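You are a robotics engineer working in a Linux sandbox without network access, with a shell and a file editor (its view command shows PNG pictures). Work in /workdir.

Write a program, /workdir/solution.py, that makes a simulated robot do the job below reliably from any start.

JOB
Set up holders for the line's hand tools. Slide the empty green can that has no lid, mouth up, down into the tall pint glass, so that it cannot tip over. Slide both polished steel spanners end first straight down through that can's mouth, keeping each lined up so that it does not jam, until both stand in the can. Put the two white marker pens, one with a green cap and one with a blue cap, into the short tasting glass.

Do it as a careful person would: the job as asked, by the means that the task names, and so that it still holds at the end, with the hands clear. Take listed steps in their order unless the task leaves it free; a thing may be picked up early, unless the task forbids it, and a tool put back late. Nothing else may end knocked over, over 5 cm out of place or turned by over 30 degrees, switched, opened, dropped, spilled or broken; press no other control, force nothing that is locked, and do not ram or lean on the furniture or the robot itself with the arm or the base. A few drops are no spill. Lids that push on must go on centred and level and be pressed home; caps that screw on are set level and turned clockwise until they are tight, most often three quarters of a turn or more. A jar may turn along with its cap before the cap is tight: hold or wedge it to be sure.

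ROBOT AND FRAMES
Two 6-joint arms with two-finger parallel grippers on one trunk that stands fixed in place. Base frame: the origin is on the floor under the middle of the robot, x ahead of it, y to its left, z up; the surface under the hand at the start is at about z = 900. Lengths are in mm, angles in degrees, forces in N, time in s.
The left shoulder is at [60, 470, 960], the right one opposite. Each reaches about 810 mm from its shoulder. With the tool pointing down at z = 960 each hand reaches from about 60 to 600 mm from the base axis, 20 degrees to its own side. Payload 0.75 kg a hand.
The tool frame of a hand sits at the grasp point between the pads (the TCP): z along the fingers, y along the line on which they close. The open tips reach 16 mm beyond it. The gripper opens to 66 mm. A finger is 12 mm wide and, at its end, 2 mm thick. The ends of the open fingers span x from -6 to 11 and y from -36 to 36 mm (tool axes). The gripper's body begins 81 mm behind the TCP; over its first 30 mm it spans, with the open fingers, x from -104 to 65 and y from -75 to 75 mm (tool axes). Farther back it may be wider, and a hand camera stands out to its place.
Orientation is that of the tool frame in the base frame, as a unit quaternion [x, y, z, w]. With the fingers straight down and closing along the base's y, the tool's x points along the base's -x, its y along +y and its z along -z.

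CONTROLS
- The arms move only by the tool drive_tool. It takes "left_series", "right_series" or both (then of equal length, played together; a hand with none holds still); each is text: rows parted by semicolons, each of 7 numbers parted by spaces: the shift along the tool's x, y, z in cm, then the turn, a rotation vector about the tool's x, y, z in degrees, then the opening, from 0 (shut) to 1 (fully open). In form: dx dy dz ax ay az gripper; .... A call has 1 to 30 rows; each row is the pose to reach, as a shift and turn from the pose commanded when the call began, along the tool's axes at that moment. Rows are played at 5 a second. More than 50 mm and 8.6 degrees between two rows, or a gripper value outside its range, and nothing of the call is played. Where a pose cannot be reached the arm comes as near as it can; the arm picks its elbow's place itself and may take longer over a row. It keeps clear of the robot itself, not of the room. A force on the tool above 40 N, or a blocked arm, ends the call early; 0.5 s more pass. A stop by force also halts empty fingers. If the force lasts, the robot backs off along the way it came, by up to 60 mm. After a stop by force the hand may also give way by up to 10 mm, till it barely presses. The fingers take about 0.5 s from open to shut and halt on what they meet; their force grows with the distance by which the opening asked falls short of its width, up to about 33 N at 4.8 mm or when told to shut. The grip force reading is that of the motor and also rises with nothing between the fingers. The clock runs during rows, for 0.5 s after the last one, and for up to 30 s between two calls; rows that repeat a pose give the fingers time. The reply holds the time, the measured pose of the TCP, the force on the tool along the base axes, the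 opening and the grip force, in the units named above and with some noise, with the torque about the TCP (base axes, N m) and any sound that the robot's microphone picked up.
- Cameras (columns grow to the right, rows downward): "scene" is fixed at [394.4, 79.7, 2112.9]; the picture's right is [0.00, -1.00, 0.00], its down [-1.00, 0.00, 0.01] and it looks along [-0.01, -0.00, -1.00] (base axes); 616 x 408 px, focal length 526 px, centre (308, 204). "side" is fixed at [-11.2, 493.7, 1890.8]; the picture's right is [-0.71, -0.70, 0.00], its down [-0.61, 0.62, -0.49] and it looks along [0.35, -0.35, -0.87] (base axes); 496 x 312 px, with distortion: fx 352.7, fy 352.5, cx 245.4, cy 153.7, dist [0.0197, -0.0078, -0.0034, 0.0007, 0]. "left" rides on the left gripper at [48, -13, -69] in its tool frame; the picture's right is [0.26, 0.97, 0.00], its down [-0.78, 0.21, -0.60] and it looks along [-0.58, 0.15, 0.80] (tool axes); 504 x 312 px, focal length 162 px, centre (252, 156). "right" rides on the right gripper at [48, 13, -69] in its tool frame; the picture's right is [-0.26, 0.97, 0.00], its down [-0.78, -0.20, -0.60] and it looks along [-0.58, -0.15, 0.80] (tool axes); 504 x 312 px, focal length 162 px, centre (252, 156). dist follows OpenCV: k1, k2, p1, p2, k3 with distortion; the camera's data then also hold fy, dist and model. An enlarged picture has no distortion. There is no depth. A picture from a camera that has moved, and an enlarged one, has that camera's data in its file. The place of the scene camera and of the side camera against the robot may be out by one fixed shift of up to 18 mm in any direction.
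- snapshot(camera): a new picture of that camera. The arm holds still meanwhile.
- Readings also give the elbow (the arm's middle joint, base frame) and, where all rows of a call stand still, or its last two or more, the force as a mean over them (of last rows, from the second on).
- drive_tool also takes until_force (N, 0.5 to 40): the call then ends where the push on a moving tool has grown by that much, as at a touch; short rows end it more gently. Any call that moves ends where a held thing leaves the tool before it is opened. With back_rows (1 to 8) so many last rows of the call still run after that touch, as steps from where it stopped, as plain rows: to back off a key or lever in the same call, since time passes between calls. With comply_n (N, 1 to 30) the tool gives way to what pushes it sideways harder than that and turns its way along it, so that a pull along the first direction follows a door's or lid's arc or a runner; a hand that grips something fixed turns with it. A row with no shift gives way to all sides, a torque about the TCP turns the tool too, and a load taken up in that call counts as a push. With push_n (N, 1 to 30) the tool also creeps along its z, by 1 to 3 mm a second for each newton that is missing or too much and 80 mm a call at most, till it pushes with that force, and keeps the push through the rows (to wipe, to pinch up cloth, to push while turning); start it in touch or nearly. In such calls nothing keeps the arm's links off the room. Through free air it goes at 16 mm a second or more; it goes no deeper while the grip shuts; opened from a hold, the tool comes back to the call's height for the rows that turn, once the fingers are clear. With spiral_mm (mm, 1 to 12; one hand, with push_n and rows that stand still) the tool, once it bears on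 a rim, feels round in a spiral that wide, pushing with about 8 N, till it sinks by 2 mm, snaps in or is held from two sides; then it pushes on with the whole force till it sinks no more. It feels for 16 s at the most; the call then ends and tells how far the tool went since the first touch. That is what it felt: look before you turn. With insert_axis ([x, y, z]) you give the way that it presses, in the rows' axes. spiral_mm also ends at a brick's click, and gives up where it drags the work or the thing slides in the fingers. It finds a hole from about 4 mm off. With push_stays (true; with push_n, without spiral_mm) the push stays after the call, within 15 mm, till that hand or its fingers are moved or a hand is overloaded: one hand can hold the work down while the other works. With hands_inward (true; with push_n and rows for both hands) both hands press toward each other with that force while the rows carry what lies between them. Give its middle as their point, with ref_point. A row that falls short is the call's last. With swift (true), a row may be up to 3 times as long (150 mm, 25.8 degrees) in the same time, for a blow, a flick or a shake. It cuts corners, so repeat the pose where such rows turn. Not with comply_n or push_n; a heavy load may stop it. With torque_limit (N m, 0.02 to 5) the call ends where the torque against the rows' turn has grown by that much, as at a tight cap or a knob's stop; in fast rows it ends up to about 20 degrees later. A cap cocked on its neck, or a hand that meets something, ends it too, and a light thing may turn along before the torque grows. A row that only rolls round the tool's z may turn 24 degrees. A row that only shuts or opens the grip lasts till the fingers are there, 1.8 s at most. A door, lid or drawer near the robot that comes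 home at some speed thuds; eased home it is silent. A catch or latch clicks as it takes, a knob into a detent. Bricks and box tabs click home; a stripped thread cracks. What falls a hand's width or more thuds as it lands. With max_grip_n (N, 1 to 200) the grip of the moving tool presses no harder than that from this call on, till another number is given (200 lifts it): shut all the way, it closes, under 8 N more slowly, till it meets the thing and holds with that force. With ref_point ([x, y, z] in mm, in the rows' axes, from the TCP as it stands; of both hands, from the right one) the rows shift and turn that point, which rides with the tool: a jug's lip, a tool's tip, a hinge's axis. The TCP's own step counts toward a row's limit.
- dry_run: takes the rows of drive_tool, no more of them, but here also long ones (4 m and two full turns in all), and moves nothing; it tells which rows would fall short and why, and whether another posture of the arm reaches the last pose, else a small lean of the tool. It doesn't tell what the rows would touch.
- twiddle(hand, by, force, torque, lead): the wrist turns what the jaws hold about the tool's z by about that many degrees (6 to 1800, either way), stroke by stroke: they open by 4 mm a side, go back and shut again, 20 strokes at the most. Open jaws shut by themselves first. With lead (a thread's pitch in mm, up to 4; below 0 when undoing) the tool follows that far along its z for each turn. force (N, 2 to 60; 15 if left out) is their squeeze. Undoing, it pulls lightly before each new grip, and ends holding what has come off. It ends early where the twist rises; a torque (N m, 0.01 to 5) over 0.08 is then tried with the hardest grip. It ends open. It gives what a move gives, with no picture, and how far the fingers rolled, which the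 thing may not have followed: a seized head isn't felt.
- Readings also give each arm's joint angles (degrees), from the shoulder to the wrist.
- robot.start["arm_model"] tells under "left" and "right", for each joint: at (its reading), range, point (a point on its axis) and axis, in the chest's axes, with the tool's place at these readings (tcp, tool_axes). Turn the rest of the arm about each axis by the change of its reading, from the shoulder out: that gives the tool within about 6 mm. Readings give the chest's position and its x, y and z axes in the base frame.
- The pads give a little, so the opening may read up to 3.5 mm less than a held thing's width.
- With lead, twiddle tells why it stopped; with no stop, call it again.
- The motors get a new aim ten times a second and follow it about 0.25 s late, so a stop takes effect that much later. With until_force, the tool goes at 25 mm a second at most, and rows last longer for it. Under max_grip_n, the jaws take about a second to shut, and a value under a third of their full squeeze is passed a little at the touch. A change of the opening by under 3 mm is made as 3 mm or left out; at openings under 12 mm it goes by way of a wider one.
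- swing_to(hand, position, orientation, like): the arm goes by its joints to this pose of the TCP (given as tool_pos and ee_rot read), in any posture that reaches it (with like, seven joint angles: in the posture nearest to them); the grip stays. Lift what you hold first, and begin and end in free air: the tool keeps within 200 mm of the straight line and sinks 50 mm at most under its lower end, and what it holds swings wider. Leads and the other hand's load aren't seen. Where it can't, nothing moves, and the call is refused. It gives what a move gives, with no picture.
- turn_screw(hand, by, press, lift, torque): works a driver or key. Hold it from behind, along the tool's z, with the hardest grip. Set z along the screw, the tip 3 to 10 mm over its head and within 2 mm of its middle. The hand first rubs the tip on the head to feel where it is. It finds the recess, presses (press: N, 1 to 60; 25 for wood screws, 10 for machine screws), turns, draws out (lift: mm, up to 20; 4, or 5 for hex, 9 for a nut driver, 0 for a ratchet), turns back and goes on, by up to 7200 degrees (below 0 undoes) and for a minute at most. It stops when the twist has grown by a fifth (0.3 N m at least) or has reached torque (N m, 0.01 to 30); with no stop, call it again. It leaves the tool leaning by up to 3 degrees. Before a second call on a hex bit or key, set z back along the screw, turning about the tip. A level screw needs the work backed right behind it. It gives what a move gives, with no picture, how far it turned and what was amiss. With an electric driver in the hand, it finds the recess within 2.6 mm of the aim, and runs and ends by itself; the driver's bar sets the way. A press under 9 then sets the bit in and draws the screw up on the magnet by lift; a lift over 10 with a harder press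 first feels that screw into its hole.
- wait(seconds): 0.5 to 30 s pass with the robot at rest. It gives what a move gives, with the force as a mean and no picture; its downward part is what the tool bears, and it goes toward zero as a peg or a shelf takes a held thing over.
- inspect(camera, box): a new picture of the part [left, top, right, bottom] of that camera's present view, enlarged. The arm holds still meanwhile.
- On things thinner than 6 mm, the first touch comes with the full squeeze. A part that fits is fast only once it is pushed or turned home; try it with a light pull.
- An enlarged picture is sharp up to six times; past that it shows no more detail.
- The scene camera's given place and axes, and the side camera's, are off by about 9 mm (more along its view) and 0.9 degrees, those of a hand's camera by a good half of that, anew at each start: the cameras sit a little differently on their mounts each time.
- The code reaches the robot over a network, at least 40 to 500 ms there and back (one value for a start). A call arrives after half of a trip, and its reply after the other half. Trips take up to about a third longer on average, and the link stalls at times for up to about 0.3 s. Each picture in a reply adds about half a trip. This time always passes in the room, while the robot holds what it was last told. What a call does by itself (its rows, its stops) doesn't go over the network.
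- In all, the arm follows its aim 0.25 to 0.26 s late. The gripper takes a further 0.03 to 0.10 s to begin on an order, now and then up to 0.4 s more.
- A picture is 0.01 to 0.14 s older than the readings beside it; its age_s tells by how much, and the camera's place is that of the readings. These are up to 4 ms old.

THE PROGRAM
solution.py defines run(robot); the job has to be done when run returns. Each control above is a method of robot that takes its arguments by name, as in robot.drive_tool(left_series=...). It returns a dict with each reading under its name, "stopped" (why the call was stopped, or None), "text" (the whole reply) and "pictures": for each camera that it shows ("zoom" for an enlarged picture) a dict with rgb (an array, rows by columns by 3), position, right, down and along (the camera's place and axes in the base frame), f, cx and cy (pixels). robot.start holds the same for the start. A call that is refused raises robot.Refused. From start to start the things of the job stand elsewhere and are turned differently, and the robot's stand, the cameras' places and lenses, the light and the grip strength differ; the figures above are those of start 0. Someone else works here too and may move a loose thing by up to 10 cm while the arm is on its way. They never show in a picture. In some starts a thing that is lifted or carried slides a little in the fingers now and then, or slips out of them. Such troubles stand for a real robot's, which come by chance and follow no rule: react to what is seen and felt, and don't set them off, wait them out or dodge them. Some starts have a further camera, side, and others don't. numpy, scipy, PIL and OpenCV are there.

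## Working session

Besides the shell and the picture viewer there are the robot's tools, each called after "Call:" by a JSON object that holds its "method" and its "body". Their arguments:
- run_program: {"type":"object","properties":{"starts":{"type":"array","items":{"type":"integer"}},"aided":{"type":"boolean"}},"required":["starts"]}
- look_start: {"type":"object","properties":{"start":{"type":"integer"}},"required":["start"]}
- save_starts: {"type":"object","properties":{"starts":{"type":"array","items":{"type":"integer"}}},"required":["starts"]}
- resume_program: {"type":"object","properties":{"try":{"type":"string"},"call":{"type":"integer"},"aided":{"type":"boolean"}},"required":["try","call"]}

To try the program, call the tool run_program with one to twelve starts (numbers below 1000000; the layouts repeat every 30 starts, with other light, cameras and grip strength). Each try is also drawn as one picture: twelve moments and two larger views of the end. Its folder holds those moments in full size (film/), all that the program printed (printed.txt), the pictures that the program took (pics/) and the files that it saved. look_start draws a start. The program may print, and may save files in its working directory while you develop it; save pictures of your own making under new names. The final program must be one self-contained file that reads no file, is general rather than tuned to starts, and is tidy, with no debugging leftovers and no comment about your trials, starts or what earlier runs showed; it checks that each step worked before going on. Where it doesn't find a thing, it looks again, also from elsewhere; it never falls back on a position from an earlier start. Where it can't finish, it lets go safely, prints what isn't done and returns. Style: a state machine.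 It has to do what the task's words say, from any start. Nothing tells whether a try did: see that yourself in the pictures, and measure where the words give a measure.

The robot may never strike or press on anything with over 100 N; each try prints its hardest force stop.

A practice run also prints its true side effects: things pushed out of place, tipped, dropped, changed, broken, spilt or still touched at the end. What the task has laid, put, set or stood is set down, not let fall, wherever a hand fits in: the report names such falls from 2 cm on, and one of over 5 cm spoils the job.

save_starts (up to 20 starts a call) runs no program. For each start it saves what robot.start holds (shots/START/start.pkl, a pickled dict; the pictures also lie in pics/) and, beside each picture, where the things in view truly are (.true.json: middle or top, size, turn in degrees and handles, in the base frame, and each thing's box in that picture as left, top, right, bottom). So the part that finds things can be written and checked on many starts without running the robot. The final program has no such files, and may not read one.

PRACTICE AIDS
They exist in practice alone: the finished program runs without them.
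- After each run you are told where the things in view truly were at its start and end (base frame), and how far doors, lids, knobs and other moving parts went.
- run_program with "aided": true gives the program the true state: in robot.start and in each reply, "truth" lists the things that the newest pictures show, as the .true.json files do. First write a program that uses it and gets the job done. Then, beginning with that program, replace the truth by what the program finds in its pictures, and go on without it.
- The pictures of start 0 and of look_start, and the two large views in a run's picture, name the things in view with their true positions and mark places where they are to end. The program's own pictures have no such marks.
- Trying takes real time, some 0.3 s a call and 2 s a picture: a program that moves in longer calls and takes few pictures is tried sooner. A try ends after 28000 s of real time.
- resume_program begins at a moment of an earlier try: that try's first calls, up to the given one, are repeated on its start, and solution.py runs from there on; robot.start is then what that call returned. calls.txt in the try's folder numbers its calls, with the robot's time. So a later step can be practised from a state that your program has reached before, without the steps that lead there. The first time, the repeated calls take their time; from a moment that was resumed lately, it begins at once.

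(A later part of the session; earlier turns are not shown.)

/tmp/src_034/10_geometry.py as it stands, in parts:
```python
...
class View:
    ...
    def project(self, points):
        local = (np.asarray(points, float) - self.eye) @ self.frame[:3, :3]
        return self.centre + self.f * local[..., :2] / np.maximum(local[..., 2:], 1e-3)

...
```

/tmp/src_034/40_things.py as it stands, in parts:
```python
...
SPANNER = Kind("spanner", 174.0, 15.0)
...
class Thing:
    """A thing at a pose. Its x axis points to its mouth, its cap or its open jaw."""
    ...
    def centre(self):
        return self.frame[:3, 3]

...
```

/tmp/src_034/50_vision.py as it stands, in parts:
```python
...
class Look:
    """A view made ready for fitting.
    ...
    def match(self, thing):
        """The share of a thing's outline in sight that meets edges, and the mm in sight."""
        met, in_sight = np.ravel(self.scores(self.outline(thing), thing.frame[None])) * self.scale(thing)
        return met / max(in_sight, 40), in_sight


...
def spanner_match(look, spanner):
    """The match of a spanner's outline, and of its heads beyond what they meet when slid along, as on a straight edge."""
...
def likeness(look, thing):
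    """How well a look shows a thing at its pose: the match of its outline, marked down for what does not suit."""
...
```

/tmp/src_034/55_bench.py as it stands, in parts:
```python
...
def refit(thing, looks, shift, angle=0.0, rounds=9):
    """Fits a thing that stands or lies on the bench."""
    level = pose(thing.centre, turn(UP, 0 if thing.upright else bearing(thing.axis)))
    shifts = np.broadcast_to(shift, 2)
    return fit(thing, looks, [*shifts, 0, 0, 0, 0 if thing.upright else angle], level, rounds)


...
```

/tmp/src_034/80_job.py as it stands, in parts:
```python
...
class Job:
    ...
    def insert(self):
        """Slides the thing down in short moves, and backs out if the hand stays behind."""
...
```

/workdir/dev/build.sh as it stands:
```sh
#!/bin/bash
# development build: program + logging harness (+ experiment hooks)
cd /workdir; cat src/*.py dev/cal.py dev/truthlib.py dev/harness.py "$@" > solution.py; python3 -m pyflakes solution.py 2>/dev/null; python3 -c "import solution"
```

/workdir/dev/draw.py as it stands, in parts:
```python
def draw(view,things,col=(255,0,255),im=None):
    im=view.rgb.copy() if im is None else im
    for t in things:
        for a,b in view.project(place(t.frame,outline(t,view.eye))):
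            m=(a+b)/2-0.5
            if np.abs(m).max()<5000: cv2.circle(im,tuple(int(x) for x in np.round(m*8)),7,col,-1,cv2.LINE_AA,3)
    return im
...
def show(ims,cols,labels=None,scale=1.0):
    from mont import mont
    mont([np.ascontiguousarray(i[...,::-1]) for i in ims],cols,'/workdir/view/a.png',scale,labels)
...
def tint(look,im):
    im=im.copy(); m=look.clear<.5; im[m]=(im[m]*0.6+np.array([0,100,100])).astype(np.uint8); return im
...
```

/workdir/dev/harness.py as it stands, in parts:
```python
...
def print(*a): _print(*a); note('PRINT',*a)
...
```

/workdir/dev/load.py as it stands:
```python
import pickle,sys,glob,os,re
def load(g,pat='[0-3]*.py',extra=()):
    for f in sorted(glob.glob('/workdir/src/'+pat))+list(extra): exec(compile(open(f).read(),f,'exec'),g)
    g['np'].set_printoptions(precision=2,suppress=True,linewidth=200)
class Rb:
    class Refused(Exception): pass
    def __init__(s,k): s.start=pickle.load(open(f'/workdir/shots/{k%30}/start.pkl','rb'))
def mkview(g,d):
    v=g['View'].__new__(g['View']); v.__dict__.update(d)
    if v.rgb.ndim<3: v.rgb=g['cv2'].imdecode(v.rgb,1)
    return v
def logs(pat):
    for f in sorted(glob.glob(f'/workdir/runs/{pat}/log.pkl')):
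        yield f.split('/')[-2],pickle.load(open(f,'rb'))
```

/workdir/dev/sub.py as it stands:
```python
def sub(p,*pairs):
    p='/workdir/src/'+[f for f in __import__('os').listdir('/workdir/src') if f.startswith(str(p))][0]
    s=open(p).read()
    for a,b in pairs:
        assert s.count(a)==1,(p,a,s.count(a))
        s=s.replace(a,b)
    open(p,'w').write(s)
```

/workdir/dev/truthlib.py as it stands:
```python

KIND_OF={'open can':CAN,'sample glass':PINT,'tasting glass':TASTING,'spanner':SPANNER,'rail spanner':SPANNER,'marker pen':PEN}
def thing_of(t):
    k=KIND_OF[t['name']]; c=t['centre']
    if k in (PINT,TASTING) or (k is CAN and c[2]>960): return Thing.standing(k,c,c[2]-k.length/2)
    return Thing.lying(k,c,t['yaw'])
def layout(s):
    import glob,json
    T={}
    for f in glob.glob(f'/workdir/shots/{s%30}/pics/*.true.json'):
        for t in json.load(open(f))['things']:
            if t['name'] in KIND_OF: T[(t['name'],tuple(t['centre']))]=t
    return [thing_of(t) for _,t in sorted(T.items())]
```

```bash
cd /workdir && cat dev/spanapp.py; cat dev/harness.py; cat dev/rep.py; cat dev/lg.sh; cat dev/sub.py; cat dev/shots.py
```

```text
import sys; sys.path.insert(0,'/workdir/dev')
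from load import *
load(globals(),pat='[0-6]*.py',extra=['/workdir/dev/truthlib.py'])
R=[]
for pat in sys.argv[1:]:
  for n,d in logs(pat):
    for c in d.get('calls',[]):
        if c['name']=='sight' and c['state']=='APPROACH' and c['thing'][0]=='spanner':
            v=mkview(globals(),d['shots'][c['ids'][0]]['view']); L=Look(v); t=Thing(SPANNER,c['thing'][1]); u=refit(t,[L],6,3)
            T=[x for x in d['shots'][c['ids'][0]]['truth'] if 'spanner' in x['name']]
            near=min([np.linalg.norm(x['centre']-u.centre) for x in T]+[999])
            R.append((round(likeness(L,u),2),n,c['ids'][0],int(near),bool(v.eye[2]<1800)))
R.sort()
print([r for r in R if r[3]<16][:8]); print([r for r in R if r[3]>=16][-8:]); print(len(R),np.median([r[0] for r in R]))


# ---- development harness
import pickle,time,traceback
np.set_printoptions(precision=1,suppress=True,linewidth=200)
SHOTS=[]; LOG=[]; MORE=dict(log=LOG); NOW=dict(state='')
class Spy:
    def __init__(s,robot):
        s.r=robot; s.start=robot.start; s.Refused=robot.Refused; s.truth=robot.start.get('truth'); s.last=robot.start; s.n=0
    def __getattr__(s,name):
        def call(**k):
            r=getattr(s.r,name)(**k); s.n+=1
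            if r.get('truth'): s.truth=r['truth']
            if 'clock' in r: s.last=r
            if r.get('stopped'): note('STOP',name,r['stopped'])
            for line in r.get('text','').split('\n'):
                if 'sound' in line or 'heard' in line: note('SOUND',line[:120])
            return r
        return call
def note(*a): LOG.append(f"{NOW['robot'].n:4d} {NOW['robot'].last['clock']:6.1f} "+' '.join(str(x) for x in a))
def start_key(robot): return tuple(round(float(x),1) for x in robot.start['pictures']['scene']['position'])
def shot_of(view):
    for i,s in enumerate(SHOTS):
        if s['id'] is view.rgb: return i
    d={k:v for k,v in view.__dict__.items()}; d['rgb']=cv2.imencode('.png',view.rgb)[1]
    SHOTS.append(dict(label=NOW['state'],view=d,id=view.rgb,truth=NOW['robot'].truth,n=NOW['robot'].n,drawn=[])); return len(SHOTS)-1
def true_near(thing):
    ts=[t for t in NOW['robot'].truth or [] if KIND_OF.get(t['name']) is thing.kind]
    t=min(ts,key=lambda t:np.linalg.norm(t['centre']-thing.centre),default=None)
    return '' if t is None else f"true-est {t['centre']-thing.centre} tilt {t.get('tilt')}"
CALLS=[]; MORE['calls']=CALLS
def watch(name,vi):
    f=globals()[name]
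    def g(*a,**k):
        r=f(*a,**k); views=a[vi] if isinstance(a[vi],list) else [a[vi]]; ids=[shot_of(v) for v in views]
        res=[t for t in (r if isinstance(r,list) else [r]) if t is not None]
        pack=lambda t:(t.kind.name,t.frame)
        hiding=a[2] if len(a)>2 and name=="sight" else ()
        for i in ids: SHOTS[i]['drawn']+= [pack(t) for t in res]
        CALLS.append(dict(name=name,ids=ids,thing=pack(a[0]) if isinstance(a[0],Thing) else None,res=[pack(t) for t in res],hiding=[pack(t) for t in hiding],arg=a[1] if name=='sight_held' else a[3] if name=='sight' and len(a)>3 else None,state=NOW['state']))
        if NOW['state']!='SURVEY' or not res:
          note('  ',name,ids,*[f"{t.kind.name[:3]} m{[round(float(Look(v,hiding).match(t)[0]),2) for v in views]}"+(f" d{t.centre-a[0].centre} a{angle_between(t.axis,a[0].axis):.0f}" if name[:5]=='sight' else f" top{t.top-a[0].end()}" if name[-3:]=='_in' else '')+' '+true_near(t) for t in res] or ['NONE '+(a[0].kind.name if isinstance(a[0],Thing) else '')])
        return r
    globals()[name]=g
watch('sight',1); watch('sight_held',2); watch('pens_in',1)
_es=end_shade
def end_shade(look,can,sign):
    r=_es(look,can,sign)
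    if NOW['state']=='PEER': i=shot_of(look.view); SHOTS[i]['drawn']=[('can',can.frame)]; note('   end_shade',i,sign,r)
    return r
_gl=glints_in
def glints_in(can,view):
    r=_gl(can,view); note('   glints_in',len(r)); return r
_pp=Job.plan_put
def _p(self,like=None):
    r=_pp(self,like)
    if like and r: note('   off',[((self.hold.thing.moved(w).foot-self.held.foot)@turn(UP,r.yaw)).round() for w in r.way[:2]],f'cost {r.cost:.1f} drop {r.drop}')
    return r
Job.plan_put=_p
_search=Bench.search
_confirm=Bench.confirm
def _c(self,thing,*a,**k):
    r=_confirm(self,thing,*a,**k)
    if r and r in self.inside(CAN): note('   nested',true_near(r),'lean',round(angle_between(r.axis,UP),1))
    return r
Bench.confirm=_c
def _s(self,view,kinds):
    _search(self,view,kinds); i=shot_of(view); SHOTS[i]['drawn']=[(t.kind.name,t.frame) for t in self.things]; L=Look(view)
    note('   search',i,[(t.kind.name[:3],round(float(likeness(L,t)),2)) for t in self.free],'missing',[k.name for k in self.missing()])
Bench.search=_s
_glide=Arm.glide
def _g(self,*a,**k):
    _glide(self,*a,**k)
    if NOW['state']=='INSERT': NOW.setdefault('lags',[]).append(round(float(self.miss(NOW['job'].hold.foot)[2])))
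Arm.glide=_g
_print=print
def print(*a): _print(*a); note('PRINT',*a)
def run(robot):
    robot=NOW['robot']=Spy(robot); resumed=not robot.start['pictures']
    if resumed:
        for p in RESUME['pictures'].values(): p['rgb']=np.zeros(p['rgb'],np.uint8)
        robot.start=RESUME
    job=NOW['job']=Job(robot); state=State.CALIBRATE; MORE['truth0']=robot.truth; t0=time.time()
    e=KNOWN_CAL.get(start_key(robot))
    if e:
        job.cameras.errors=np.array(e[0]); job.calibrated=True; state=State.SURVEY
        for a,x in zip(job.arms,e[1:]): a.errors=np.array(x)
    if resumed:
        for a in job.arms: a.take_stock()
    try:
        while state is not State.DONE:
            NOW['state']=state.name; old=state
            state=HOOK(job,state) if 'HOOK' in globals() else job.step(state)
            if old is State.CALIBRATE: MORE.update(err=[job.cameras.errors]+[a.errors for a in job.arms],key=start_key(robot))
            a=job.worker; x=''
            if old is State.CHOOSE and job.pick: x=f"{job.thing.kind.name} {a.name} top {job.pick.hold.top} pitch {180-angle_between(job.pick.hold.up,UP):.0f} cost {job.pick.cost:.1f} down {angle_between(job.pick.way[2][:3,2],-UP):.0f}"+('' if job.detour is None else f' detour {job.thing.moved(job.detour).centre}')
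            if old in (State.APPROACH,State.GRASP): x=f"miss {a.miss(TIP)} op {a.opening} F {robot.last[a.name+'_ft_force']}"
            if old in (State.CARRY,State.ALIGN) and job.put: x=f"yaw {job.put.yaw:.0f} lane {job.put.lane@turn(UP,job.put.yaw)} drop {job.put.drop} cost {job.put.cost:.1f} wrist {a.q[4]:.0f} look {wrap(job.lookouts[-1]-job.put.yaw) if job.lookouts else 0:.0f}"
            if old is State.INSERT: x=f"lags {NOW.pop('lags',[])} op {a.opening} miss {a.miss()}"
            note(old.name,x)
    except Exception:
        _print(traceback.format_exc()[-900:]); note(traceback.format_exc())
    finally:
        MORE['truth1']=robot.truth; _print(f"clock {robot.last['clock']:.0f} real {time.time()-t0:.0f}")
        for s in SHOTS: s.pop('id')
        pickle.dump(dict(shots=SHOTS,**MORE),open('log.pkl','wb')); open('log.txt','w').write('\n'.join(LOG)+'\n')
"""rep.py RUNGLOB : anomalies in the logs"""
import sys,glob,re,numpy as np
def vec(s): return np.array([float(x) for x in s.split()])
for f in sorted(glob.glob(f'/workdir/runs/{sys.argv[1]}/log.txt')):
    L=open(f).read().split('\n'); out=[]
    G=[vec(m.group(1)) for l in L if ' sight ' in l for m in [re.search(r'true-est \[([^\]]*)\]',l)] if m]
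    g=np.median(G,0) if G else np.zeros(3); na=0
    for l in L:
        bad=any(k in l for k in ('PRINT','STOP','SOUND','Traceback','Error','SEARCH')) and 'PRINT done' not in l
        if 'NONE' in l and not (re.search(r'sight \[\d+\] NONE (pint|spanner|pen)',l) and l.split()[0] in [x.split()[0] for x in L if 'SURVEY' in x]): bad=True
        m=re.search(r'true-est \[([^\]]*)\]',l)
        if m and '_in' not in l and np.linalg.norm(vec(m.group(1))-g)>float(sys.argv[2] if len(sys.argv)>2 else 6.5): bad=True
        m=re.search(r' d\[([^\]]*)\]',l)
        if m and np.linalg.norm(vec(m.group(1)))>7.5: bad=True
        m=re.search(r'lags \[([^\]]*)\]',l)
        if m and m.group(1) and min(map(int,m.group(1).split(',')))<-6: bad=True
        if bad: out.append(re.sub(r'\s+',' ',l)[:170])
    print(f.split('/')[-2],'gauge',np.round(g,1),'aligns',sum('sight_held' in l for l in L),'picks',sum('CHOOSE ' in l and 'cost' in l for l in L),'|',open(f.replace('log.txt','printed.txt')).read().strip().split('\n')[-2:])
    for l in out: print('   ',l)
#!/bin/bash
# lg.sh RUN from to : compact log
awk -v a=${2:-0} -v b=${3:-99999} '$1>=a && $1<=b' /workdir/runs/$1/log.txt | grep -v nested | sed -e 's/  */ /g; s/true-est/te/; s/sight_held/held/; s/; the commanded pose is now the measured one//' | cut -d' ' -f2,4- | cut -c1-150
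def sub(p,*pairs):
    p='/workdir/src/'+[f for f in __import__('os').listdir('/workdir/src') if f.startswith(str(p))][0]
    s=open(p).read()
    for a,b in pairs:
        assert s.count(a)==1,(p,a,s.count(a))
        s=s.replace(a,b)
    open(p,'w').write(s)
import sys; sys.path.insert(0,'/workdir/dev')
from load import *
load(globals(),pat='[0-6]*.py',extra=['/workdir/dev/truthlib.py','/workdir/dev/draw.py'])
# shots.py RUNGLOB ids(comma) cols scale [raw]
(n,d),=logs(sys.argv[1]); ims=[]; ids=[int(x) for x in sys.argv[2].split(',')]
for i in ids:
    s=d['shots'][i]; v=mkview(globals(),s['view']); im=v.rgb
    if len(sys.argv)<6: im=tint(Look(v),draw(v,[Thing(KINDS[k],f) for k,f in s['drawn']]))
    f=616/im.shape[1] if im.shape[1]>700 and len(ids)>2 else 1
    ims.append(cv2.resize(im,None,fx=f,fy=f,interpolation=cv2.INTER_AREA))
show(ims,int(sys.argv[3]),[f"{i} {d['shots'][i]['label']}" for i in ids],float(sys.argv[4]))
```

```bash
cd /workdir; python3 dev/spanapp.py '034_*' '031_*' 2>&1 | tail -100
```

```text
[(0.2, '031_start34', 41, 1, False), (0.23, '034_start64', 53, 6, True), (0.23, '034_start77', 40, 2, True), (0.23, '034_start88', 44, 4, True), (0.25, '031_start47', 40, 1, True), (0.26, '031_start34', 44, 4, True), (0.26, '034_start38', 21, 4, True), (0.26, '034_start88', 43, 3, True)]
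[(0.17, '031_start41', 67, 312, False), (0.18, '031_start41', 47, 312, False), (0.18, '031_start41', 55, 312, False), (0.18, '031_start41', 59, 312, False), (0.18, '031_start41', 62, 310, True), (0.18, '034_start74', 24, 90, True), (0.19, '031_start41', 71, 312, False), (0.23, '034_start85', 21, 86, True)]
137 0.36
```

```bash
cd /workdir && cat > /tmp/multi.py <<'E'
import sys; sys.path.insert(0,'/workdir/dev')
from load import *
load(globals(),pat='[0-6]*.py',extra=['/workdir/dev/truthlib.py','/workdir/dev/draw.py'])
ims=[];labs=[]
for a in sys.argv[1:]:
    r,i=a.split(':'); i=int(i)
    (n,d),=logs(r); s=d['shots'][i]; v=mkview(globals(),s['view'])
    c=[c for c in d['calls'] if i in c['ids']][0]
    L=Look(v); t=Thing(SPANNER,c['thing'][1]); u=refit(t,[L],6,3)
    im=tint(L,draw(v,[u]))
    ims.append(im); labs.append(f"{a} l{likeness(L,u):.2f} m{L.match(u)[0]:.2f} {L.match(u)[1]:.0f}")
show(ims,3,labs,1.0)
E
python3 /tmp/multi.py 034_start85:21 034_start74:24 034_start64:53 034_start77:40 034_start88:44 031_start47:40; dev/lg.sh 034_start85 60 130 | head -40
```

```text
61 CALIBRATE 
70 sight [0] NONE pint glass
70 search 0 [('can', 0.59), ('pin', 0.57), ('tas', 0.75), ('pen', 0.48), ('pen', 0.46), ('spa', 0.56), ('spa', 0.49)] missing []
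70 SURVEY 
70 PEER 
70 CHOOSE can left top 1 pitch 82 cost 0.7 down 82
73 sight [1] can m[0.55] d[-0.1 -0.1 0. ] a0 te [ 1.8 -4.9 0. ] tilt 0
80 sight [2] can m[0.56] d[0.2 0. 0. ] a0 te [ 1.7 -4.9 0. ] tilt 0
84 APPROACH miss [-0.3 -0.2 0.7] op 65.9 F [-0.9, 0.4, -0.2]
86 GRASP miss [ 0.9 -0.2 1.5] op 58.5 F [-1.4, 1.7, -4.8]
91 sight [3, 4] pin m[0.23, 0.53] d[-1.9 0.1 -3.8] a0 te [ 3.1 -6. 3.8] tilt 0
94 CARRY yaw -50 lane [0. 0. 0.] drop 0 cost 1.4 wrist 22 look 80
98 held [5, 6, 7, 8] can m[0.59, 0.44, 0.5, 0.42] d[-0.1 -0.6 0.2] a1 te [ 3. -5.9 0.2] tilt 1
98 sight [6, 7] pin m[0.58, 0.69] d[-0.3 -0. 3.8] a0 te [ 3.4 -6. 0. ] tilt 0
98 off [array([ -1., -1., -10.]), array([ -1., -1., -34.])] cost 1.4 drop 0
107 held [9, 10, 11, 12] can m[0.62, 0.47, 0.5, 0.37] d[-0.5 -0.3 0.8] a1 te [ 3.1 -5.7 -0.6] tilt 0
107 sight [10, 11] pin m[0.6, 0.62] d[0. 0. 0.] a0 te [ 3.4 -6. 0. ] tilt 0
107 off [array([-0., -0., -2.]), array([ -0., -0., -26.])] cost 1.5 drop 0
114 held [13, 14, 15, 16] can m[0.66, 0.49, 0.47, 0.36] d[ 0.1 -0.6 1.1] a1 te [ 2. -5.4 -0.8] tilt 0
114 sight [14, 15] pin m[0.53, 0.58] d[0. 0. 0.] a0 te [ 3.4 -6. 0. ] tilt 0
114 off [array([-0., -1., 22.]), array([-0., -1., -2.])] cost 1.4 drop 0
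114 ALIGN yaw -50 lane [0. 0. 0.] drop 0 cost 1.4 wrist 19 look 80
126 INSERT lags [-3, -1, 3, 2, 2, 0, -2, 0, 0, 0, -1, 0] op 58.5 miss [-0.4 -1. 0.3]
129 RELEASE 
```

View /workdir/view/a.png

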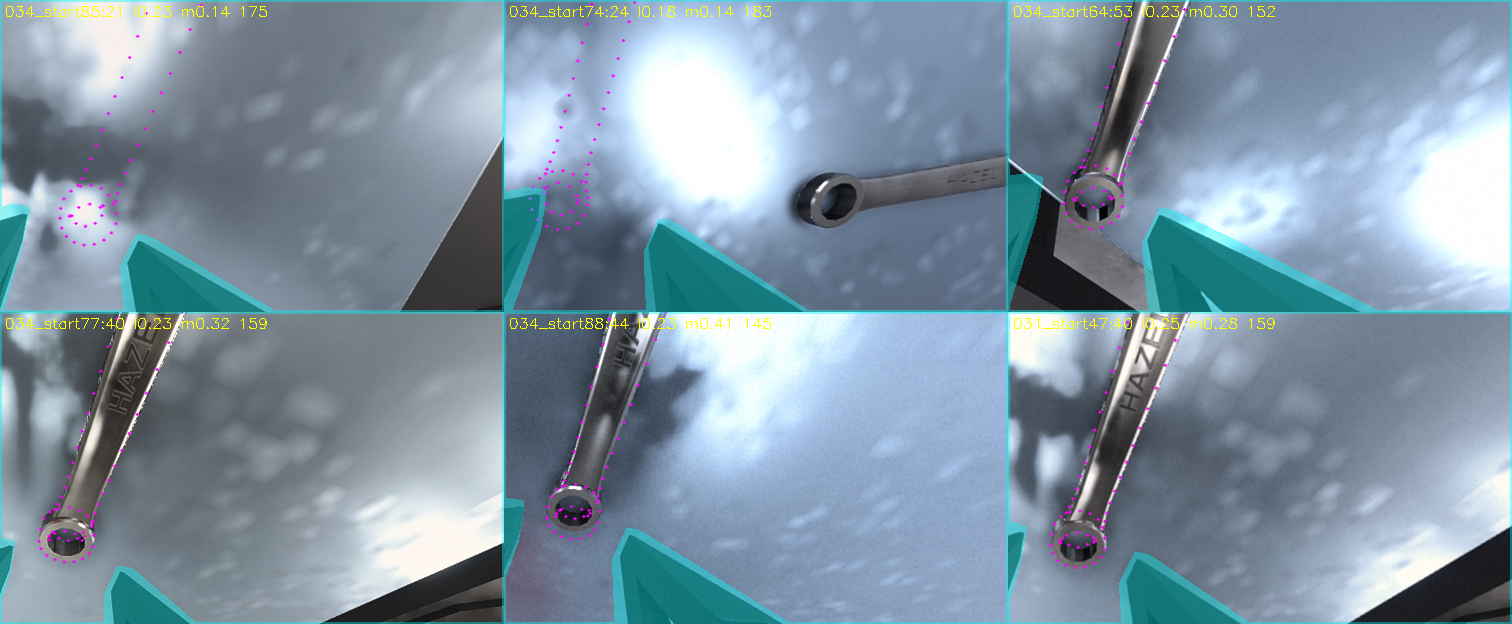

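```bash
cd /workdir && python3 - <<'E'
import sys; sys.path.insert(0,'dev')
from sub import sub
sub('50',("""        return 0.0 if len(steel) > 5 and np.median(steel.min(1) / steel.max(1)) < 0.6 else spanner_match(look, thing)
""","""        coloured = len(steel) > 5 and np.median(steel.min(1) / steel.max(1)) < 0.6
        return 0.0 if coloured else min(share, spanner_match(look, thing))
"""))
E
python3 dev/spanapp.py '034_*' '031_*' 2>&1 | tail -5; cat dev/spanall.py; ls /tmp/span | wc -l
```

```text
[(0.2, '031_start34', 41, 1, False), (0.23, '034_start64', 53, 6, True), (0.23, '034_start77', 40, 2, True), (0.23, '034_start88', 44, 4, True), (np.float64(0.24), '031_start34', 40, 4, True), (np.float64(0.25), '031_start34', 44, 4, True), (0.25, '031_start47', 40, 1, True), (0.26, '034_start38', 21, 4, True)]
[(0.17, '031_start41', 63, 312, False), (0.17, '031_start41', 66, 307, True), (0.17, '031_start41', 67, 312, False), (0.18, '031_start41', 47, 312, False), (0.18, '031_start41', 55, 312, False), (0.18, '031_start41', 59, 312, False), (0.18, '031_start41', 62, 310, True), (0.19, '031_start41', 71, 312, False)]
137 0.35
import sys; sys.path.insert(0,'/workdir/dev')
from load import *
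load(globals(),pat='[0-6]*.py',extra=['/workdir/dev/truthlib.py'])
tr,fa={},[]; nt=0
for f in sorted(glob.glob('/tmp/span/*.pkl')):
    V=pickle.load(open(f,'rb'))
    if not V: continue
    (n,d),=logs(V[0]['run'])
    for e in V:
        s=d['shots'][e['shot']]; v=mkview(globals(),s['view']); nt+=sum(c for _,c in e['true'])
        L=Look(v,[Thing(CAN,fr) for k,fr in s['drawn'] if k=='can'])
        for c in e['cands']:
            ts=[Thing(SPANNER,w['frame']) for w in c['ways']]
            if not L.commands(ts[0]): continue
            sc=[likeness(L,t) for t in ts]; k=int(np.argmax(sc)); w=c['ways'][k]; r=(round(sc[k],2),n,e['shot'],tuple(int(x) for x in w['frame'][:2,3].round(-1)))
            if w['near']<16 and w['ang']<8: tr[r[1:]]=max(tr.get(r[1:],r),r)
            elif not w['clash'] and w['near']>45: fa.append(r)
print(len(tr),nt,sorted(tr.values())[:8]); print(sorted(fa)[::-1][:10])
41
```

```bash
cd /workdir && time python3 dev/spanall.py; for s in 62 64 68 74; do echo == $s; python3 dev/rep.py "034_start$s"; done
```

```text
131 131 [(0.28, '026_start1', 0, (310, 330)), (0.29, '026_start1', 34, (310, 330)), (0.31, '026_start19', 0, (380, 160)), (0.31, '026_start27', 0, (300, 200)), (0.33, '023_start7', 0, (320, 310)), (0.33, '031_start29', 0, (300, 210)), (0.33, '031_start29', 34, (300, 210)), (0.34, '031_start44', 0, (300, 230))]
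[(0.29, '024_start15', 17, (260, 220)), (0.29, '024_start15', 0, (260, 220)), (0.24, '031_start53', 0, (630, -310)), (0.23, '031_start53', 38, (630, -310)), (0.22, '031_start41', 57, (390, -190)), (0.22, '031_start41', 53, (390, -190)), (0.22, '031_start41', 49, (390, -190)), (0.21, '031_start58', 0, (710, 20)), (0.21, '031_start53', 38, (590, -290)), (0.21, '031_start47', 38, (350, -130))]
== 62
034_start62 gauge [-2.3 -2.   0. ] aligns 15 picks 6 | ['done', 'clock 714 real 782']
     151 232.2 sight [21] NONE spanner
     152 232.2 sight [22] NONE spanner
     152 232.2 PRINT approach: the spanner is no longer where it was
     260 405.4 sight_held [43, 44, 45, 46] spa m[0.67, 0.38, 0.45, 0.54] d[ 24.3 -20. 5.4] a24 true-est [-2.7 -1.2 0.8] tilt 115
== 64
034_start64 gauge [ 5.8  1.2 -0.3] aligns 15 picks 7 | ['done', 'clock 804 real 883']
     236 384.8 sight [44] NONE spanner
     237 384.8 sight [45] NONE spanner
     237 384.8 PRINT approach: the spanner is no longer where it was
     274 444.6 STOP drive_tool stopped in row 17 (left hand): the held thing left the tool; the commanded pose is now the measured one
     274 444.6 PRINT carry: the left arm was stopped: stopped in row 17 (left hand): the held thing left the tool; the commanded pose is now the measured one
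== 68
034_start68 gauge [0.5 4.6 0. ] aligns 16 picks 7 | ['done', 'clock 878 real 891']
     80 164.3 STOP drive_tool stopped in row 8 (left hand): the held thing left the tool; the commanded pose is now the measured one
     80 164.3 PRINT grasp: the left arm was stopped: stopped in row 8 (left hand): the held thing left the tool; the commanded pose is now the measured one
     390 737.8 sight [85] NONE pen
     391 737.8 sight [86] NONE pen
     391 737.8 PRINT approach: the pen is no longer where it was
== 74
034_start74 gauge [ 6.3 -0.8  0.3] aligns 14 picks 7 | ['done', 'clock 738 real 809']
     154 249.6 STOP drive_tool stopped in row 5 (left hand): the held thing left the tool; the commanded pose is now the measured one
     154 249.6 PRINT grasp: the left arm was stopped: stopped in row 5 (left hand): the held thing left the tool; the commanded pose is now the measured one
     177 277.5 sight [24] NONE spanner
     178 277.5 sight [25] NONE spanner
     178 277.5 PRINT approach: the spanner is no longer where it was
real	0m23.318s
user	0m21.348s
sys	0m1.914s
```

```bash
cd /workdir && cat > /tmp/one.py <<'E'
import sys; sys.path.insert(0,'/workdir/dev')
from load import *
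load(globals(),pat='[0-6]*.py',extra=['/workdir/dev/truthlib.py','/workdir/dev/draw.py'])
for f in sorted(glob.glob('/tmp/span/*.pkl')):
    V=pickle.load(open(f,'rb'))
    if not V or V[0]['run']!='024_start15': continue
    (n,d),=logs(V[0]['run'])
    e=V[0]; s=d['shots'][e['shot']]; v=mkview(globals(),s['view']); L=Look(v)
    print([(t['name'],t['centre']) for t in s['truth'] if 'spanner' in t['name']])
    for c in e['cands']:
        for w in c['ways']:
            t=Thing(SPANNER,w['frame'])
            if np.linalg.norm(t.centre[:2]-(260,220))<15: print(t.centre,round(likeness(L,t),2),round(spanner_match(L,t),2),w['near'],w['ang'],w['clash']); tt=t
    im=draw(v,[tt]); p=v.project(tt.centre).astype(int)
    show([im[max(0,p[1]-200):p[1]+200,max(0,p[0]-300):p[0]+300]],1,['a'],2)
E
python3 /tmp/one.py; for s in 62 64 68 74; do python3 - <<E
import sys; sys.path.insert(0,'/workdir/dev')
from load import *
(n,d),=logs('034_start$s')
for c in d['calls']:
    if c['name']=='sight' and c['state']=='APPROACH' and not c['res']:
        s=d['shots'][c['ids'][0]]; k=c['thing'][0]
        print(n,c['ids'],k,[int(np.linalg.norm(np.array(x['centre'])-c['thing'][1][:3,3])) for x in s['truth'] if k in x['name']])
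E
done
```

```text
[('spanner', [366.0, 266.0, 904.0]), ('rail spanner', [314.0, 105.0, 904.0])]
[258.17 222.99 904.5 ] 0.29 0.29 116.09674748888774 29.950346355147765 False
[259.04 222.19 904.5 ] 0.17 0.17 115.58252351175123 151.65049057625592 False
[256.88 222.99 904.5 ] 0.29 0.29 117.28773762085943 28.92479780652236 False
[258.99 222.18 904.5 ] 0.14 0.14 115.63396602466378 151.680632437196 FalseTraceback (most recent call last):
  File "<stdin>", line 7, in <module>
NameError: name 'np' is not defined. Did you mean: 'n'?
Traceback (most recent call last):
  File "<stdin>", line 7, in <module>
NameError: name 'np' is not defined. Did you mean: 'n'?
Traceback (most recent call last):
  File "<stdin>", line 7, in <module>
NameError: name 'np' is not defined. Did you mean: 'n'?
Traceback (most recent call last):
  File "<stdin>", line 7, in <module>
NameError: name 'np' is not defined. Did you mean: 'n'?
```

View /workdir/view/a.png

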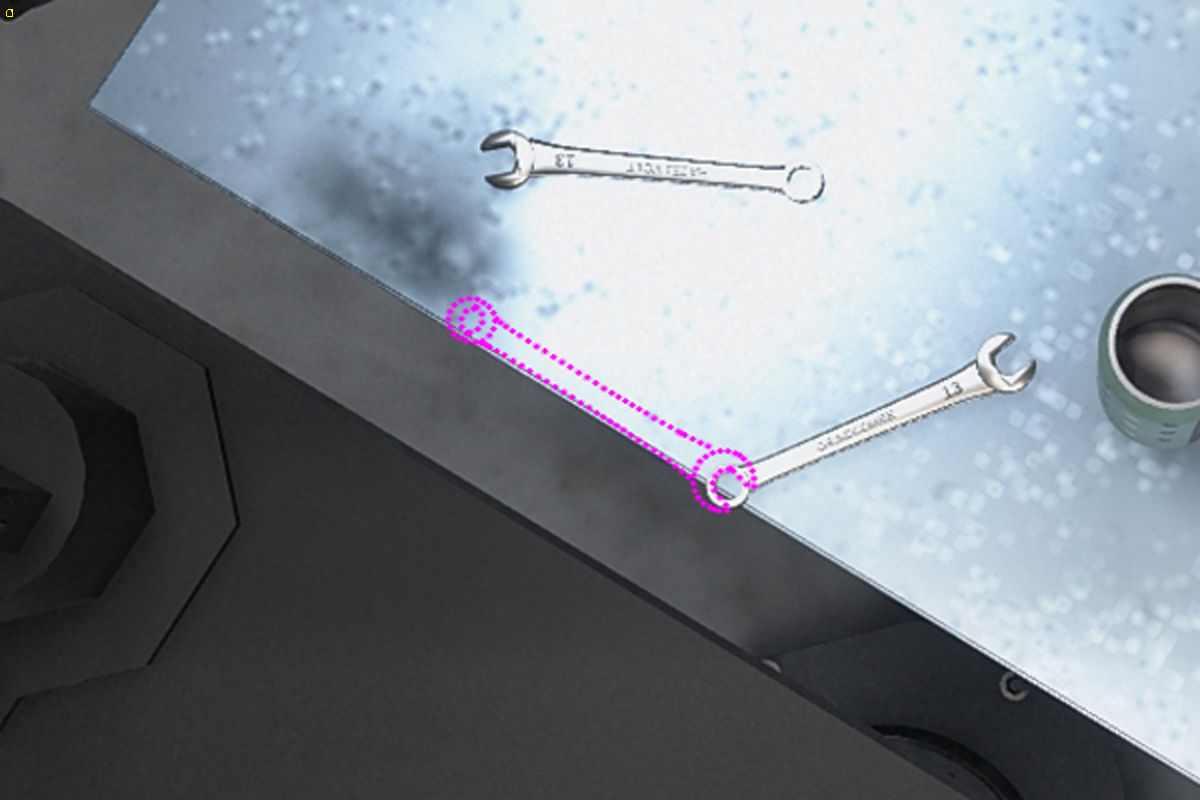

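```bash
cd /workdir && for s in 62 64 68 74; do python3 - <<E
import sys; sys.path.insert(0,'/workdir/dev')
import numpy as np
from load import *
(n,d),=logs('034_start$s')
for c in d['calls']:
    if c['name']=='sight' and c['state']=='APPROACH' and not c['res']:
        s=d['shots'][c['ids'][0]]; k=c['thing'][0]
        print(n,c['ids'],k,[int(np.linalg.norm(np.array(x['centre'])-c['thing'][1][:3,3])) for x in s['truth'] if k in x['name']])
E
done; dev/build.sh; cp -r src /tmp/src_035
```

```text
034_start62 [21] spanner [201, 53]
034_start62 [22] spanner [201, 53]
034_start64 [44] spanner [374, 90]
034_start64 [45] spanner [374, 90]
034_start68 [85] pen [431, 59, 169]
034_start68 [86] pen [431, 59, 169]
034_start74 [24] spanner [166, 88]
034_start74 [25] spanner [166, 88]
```

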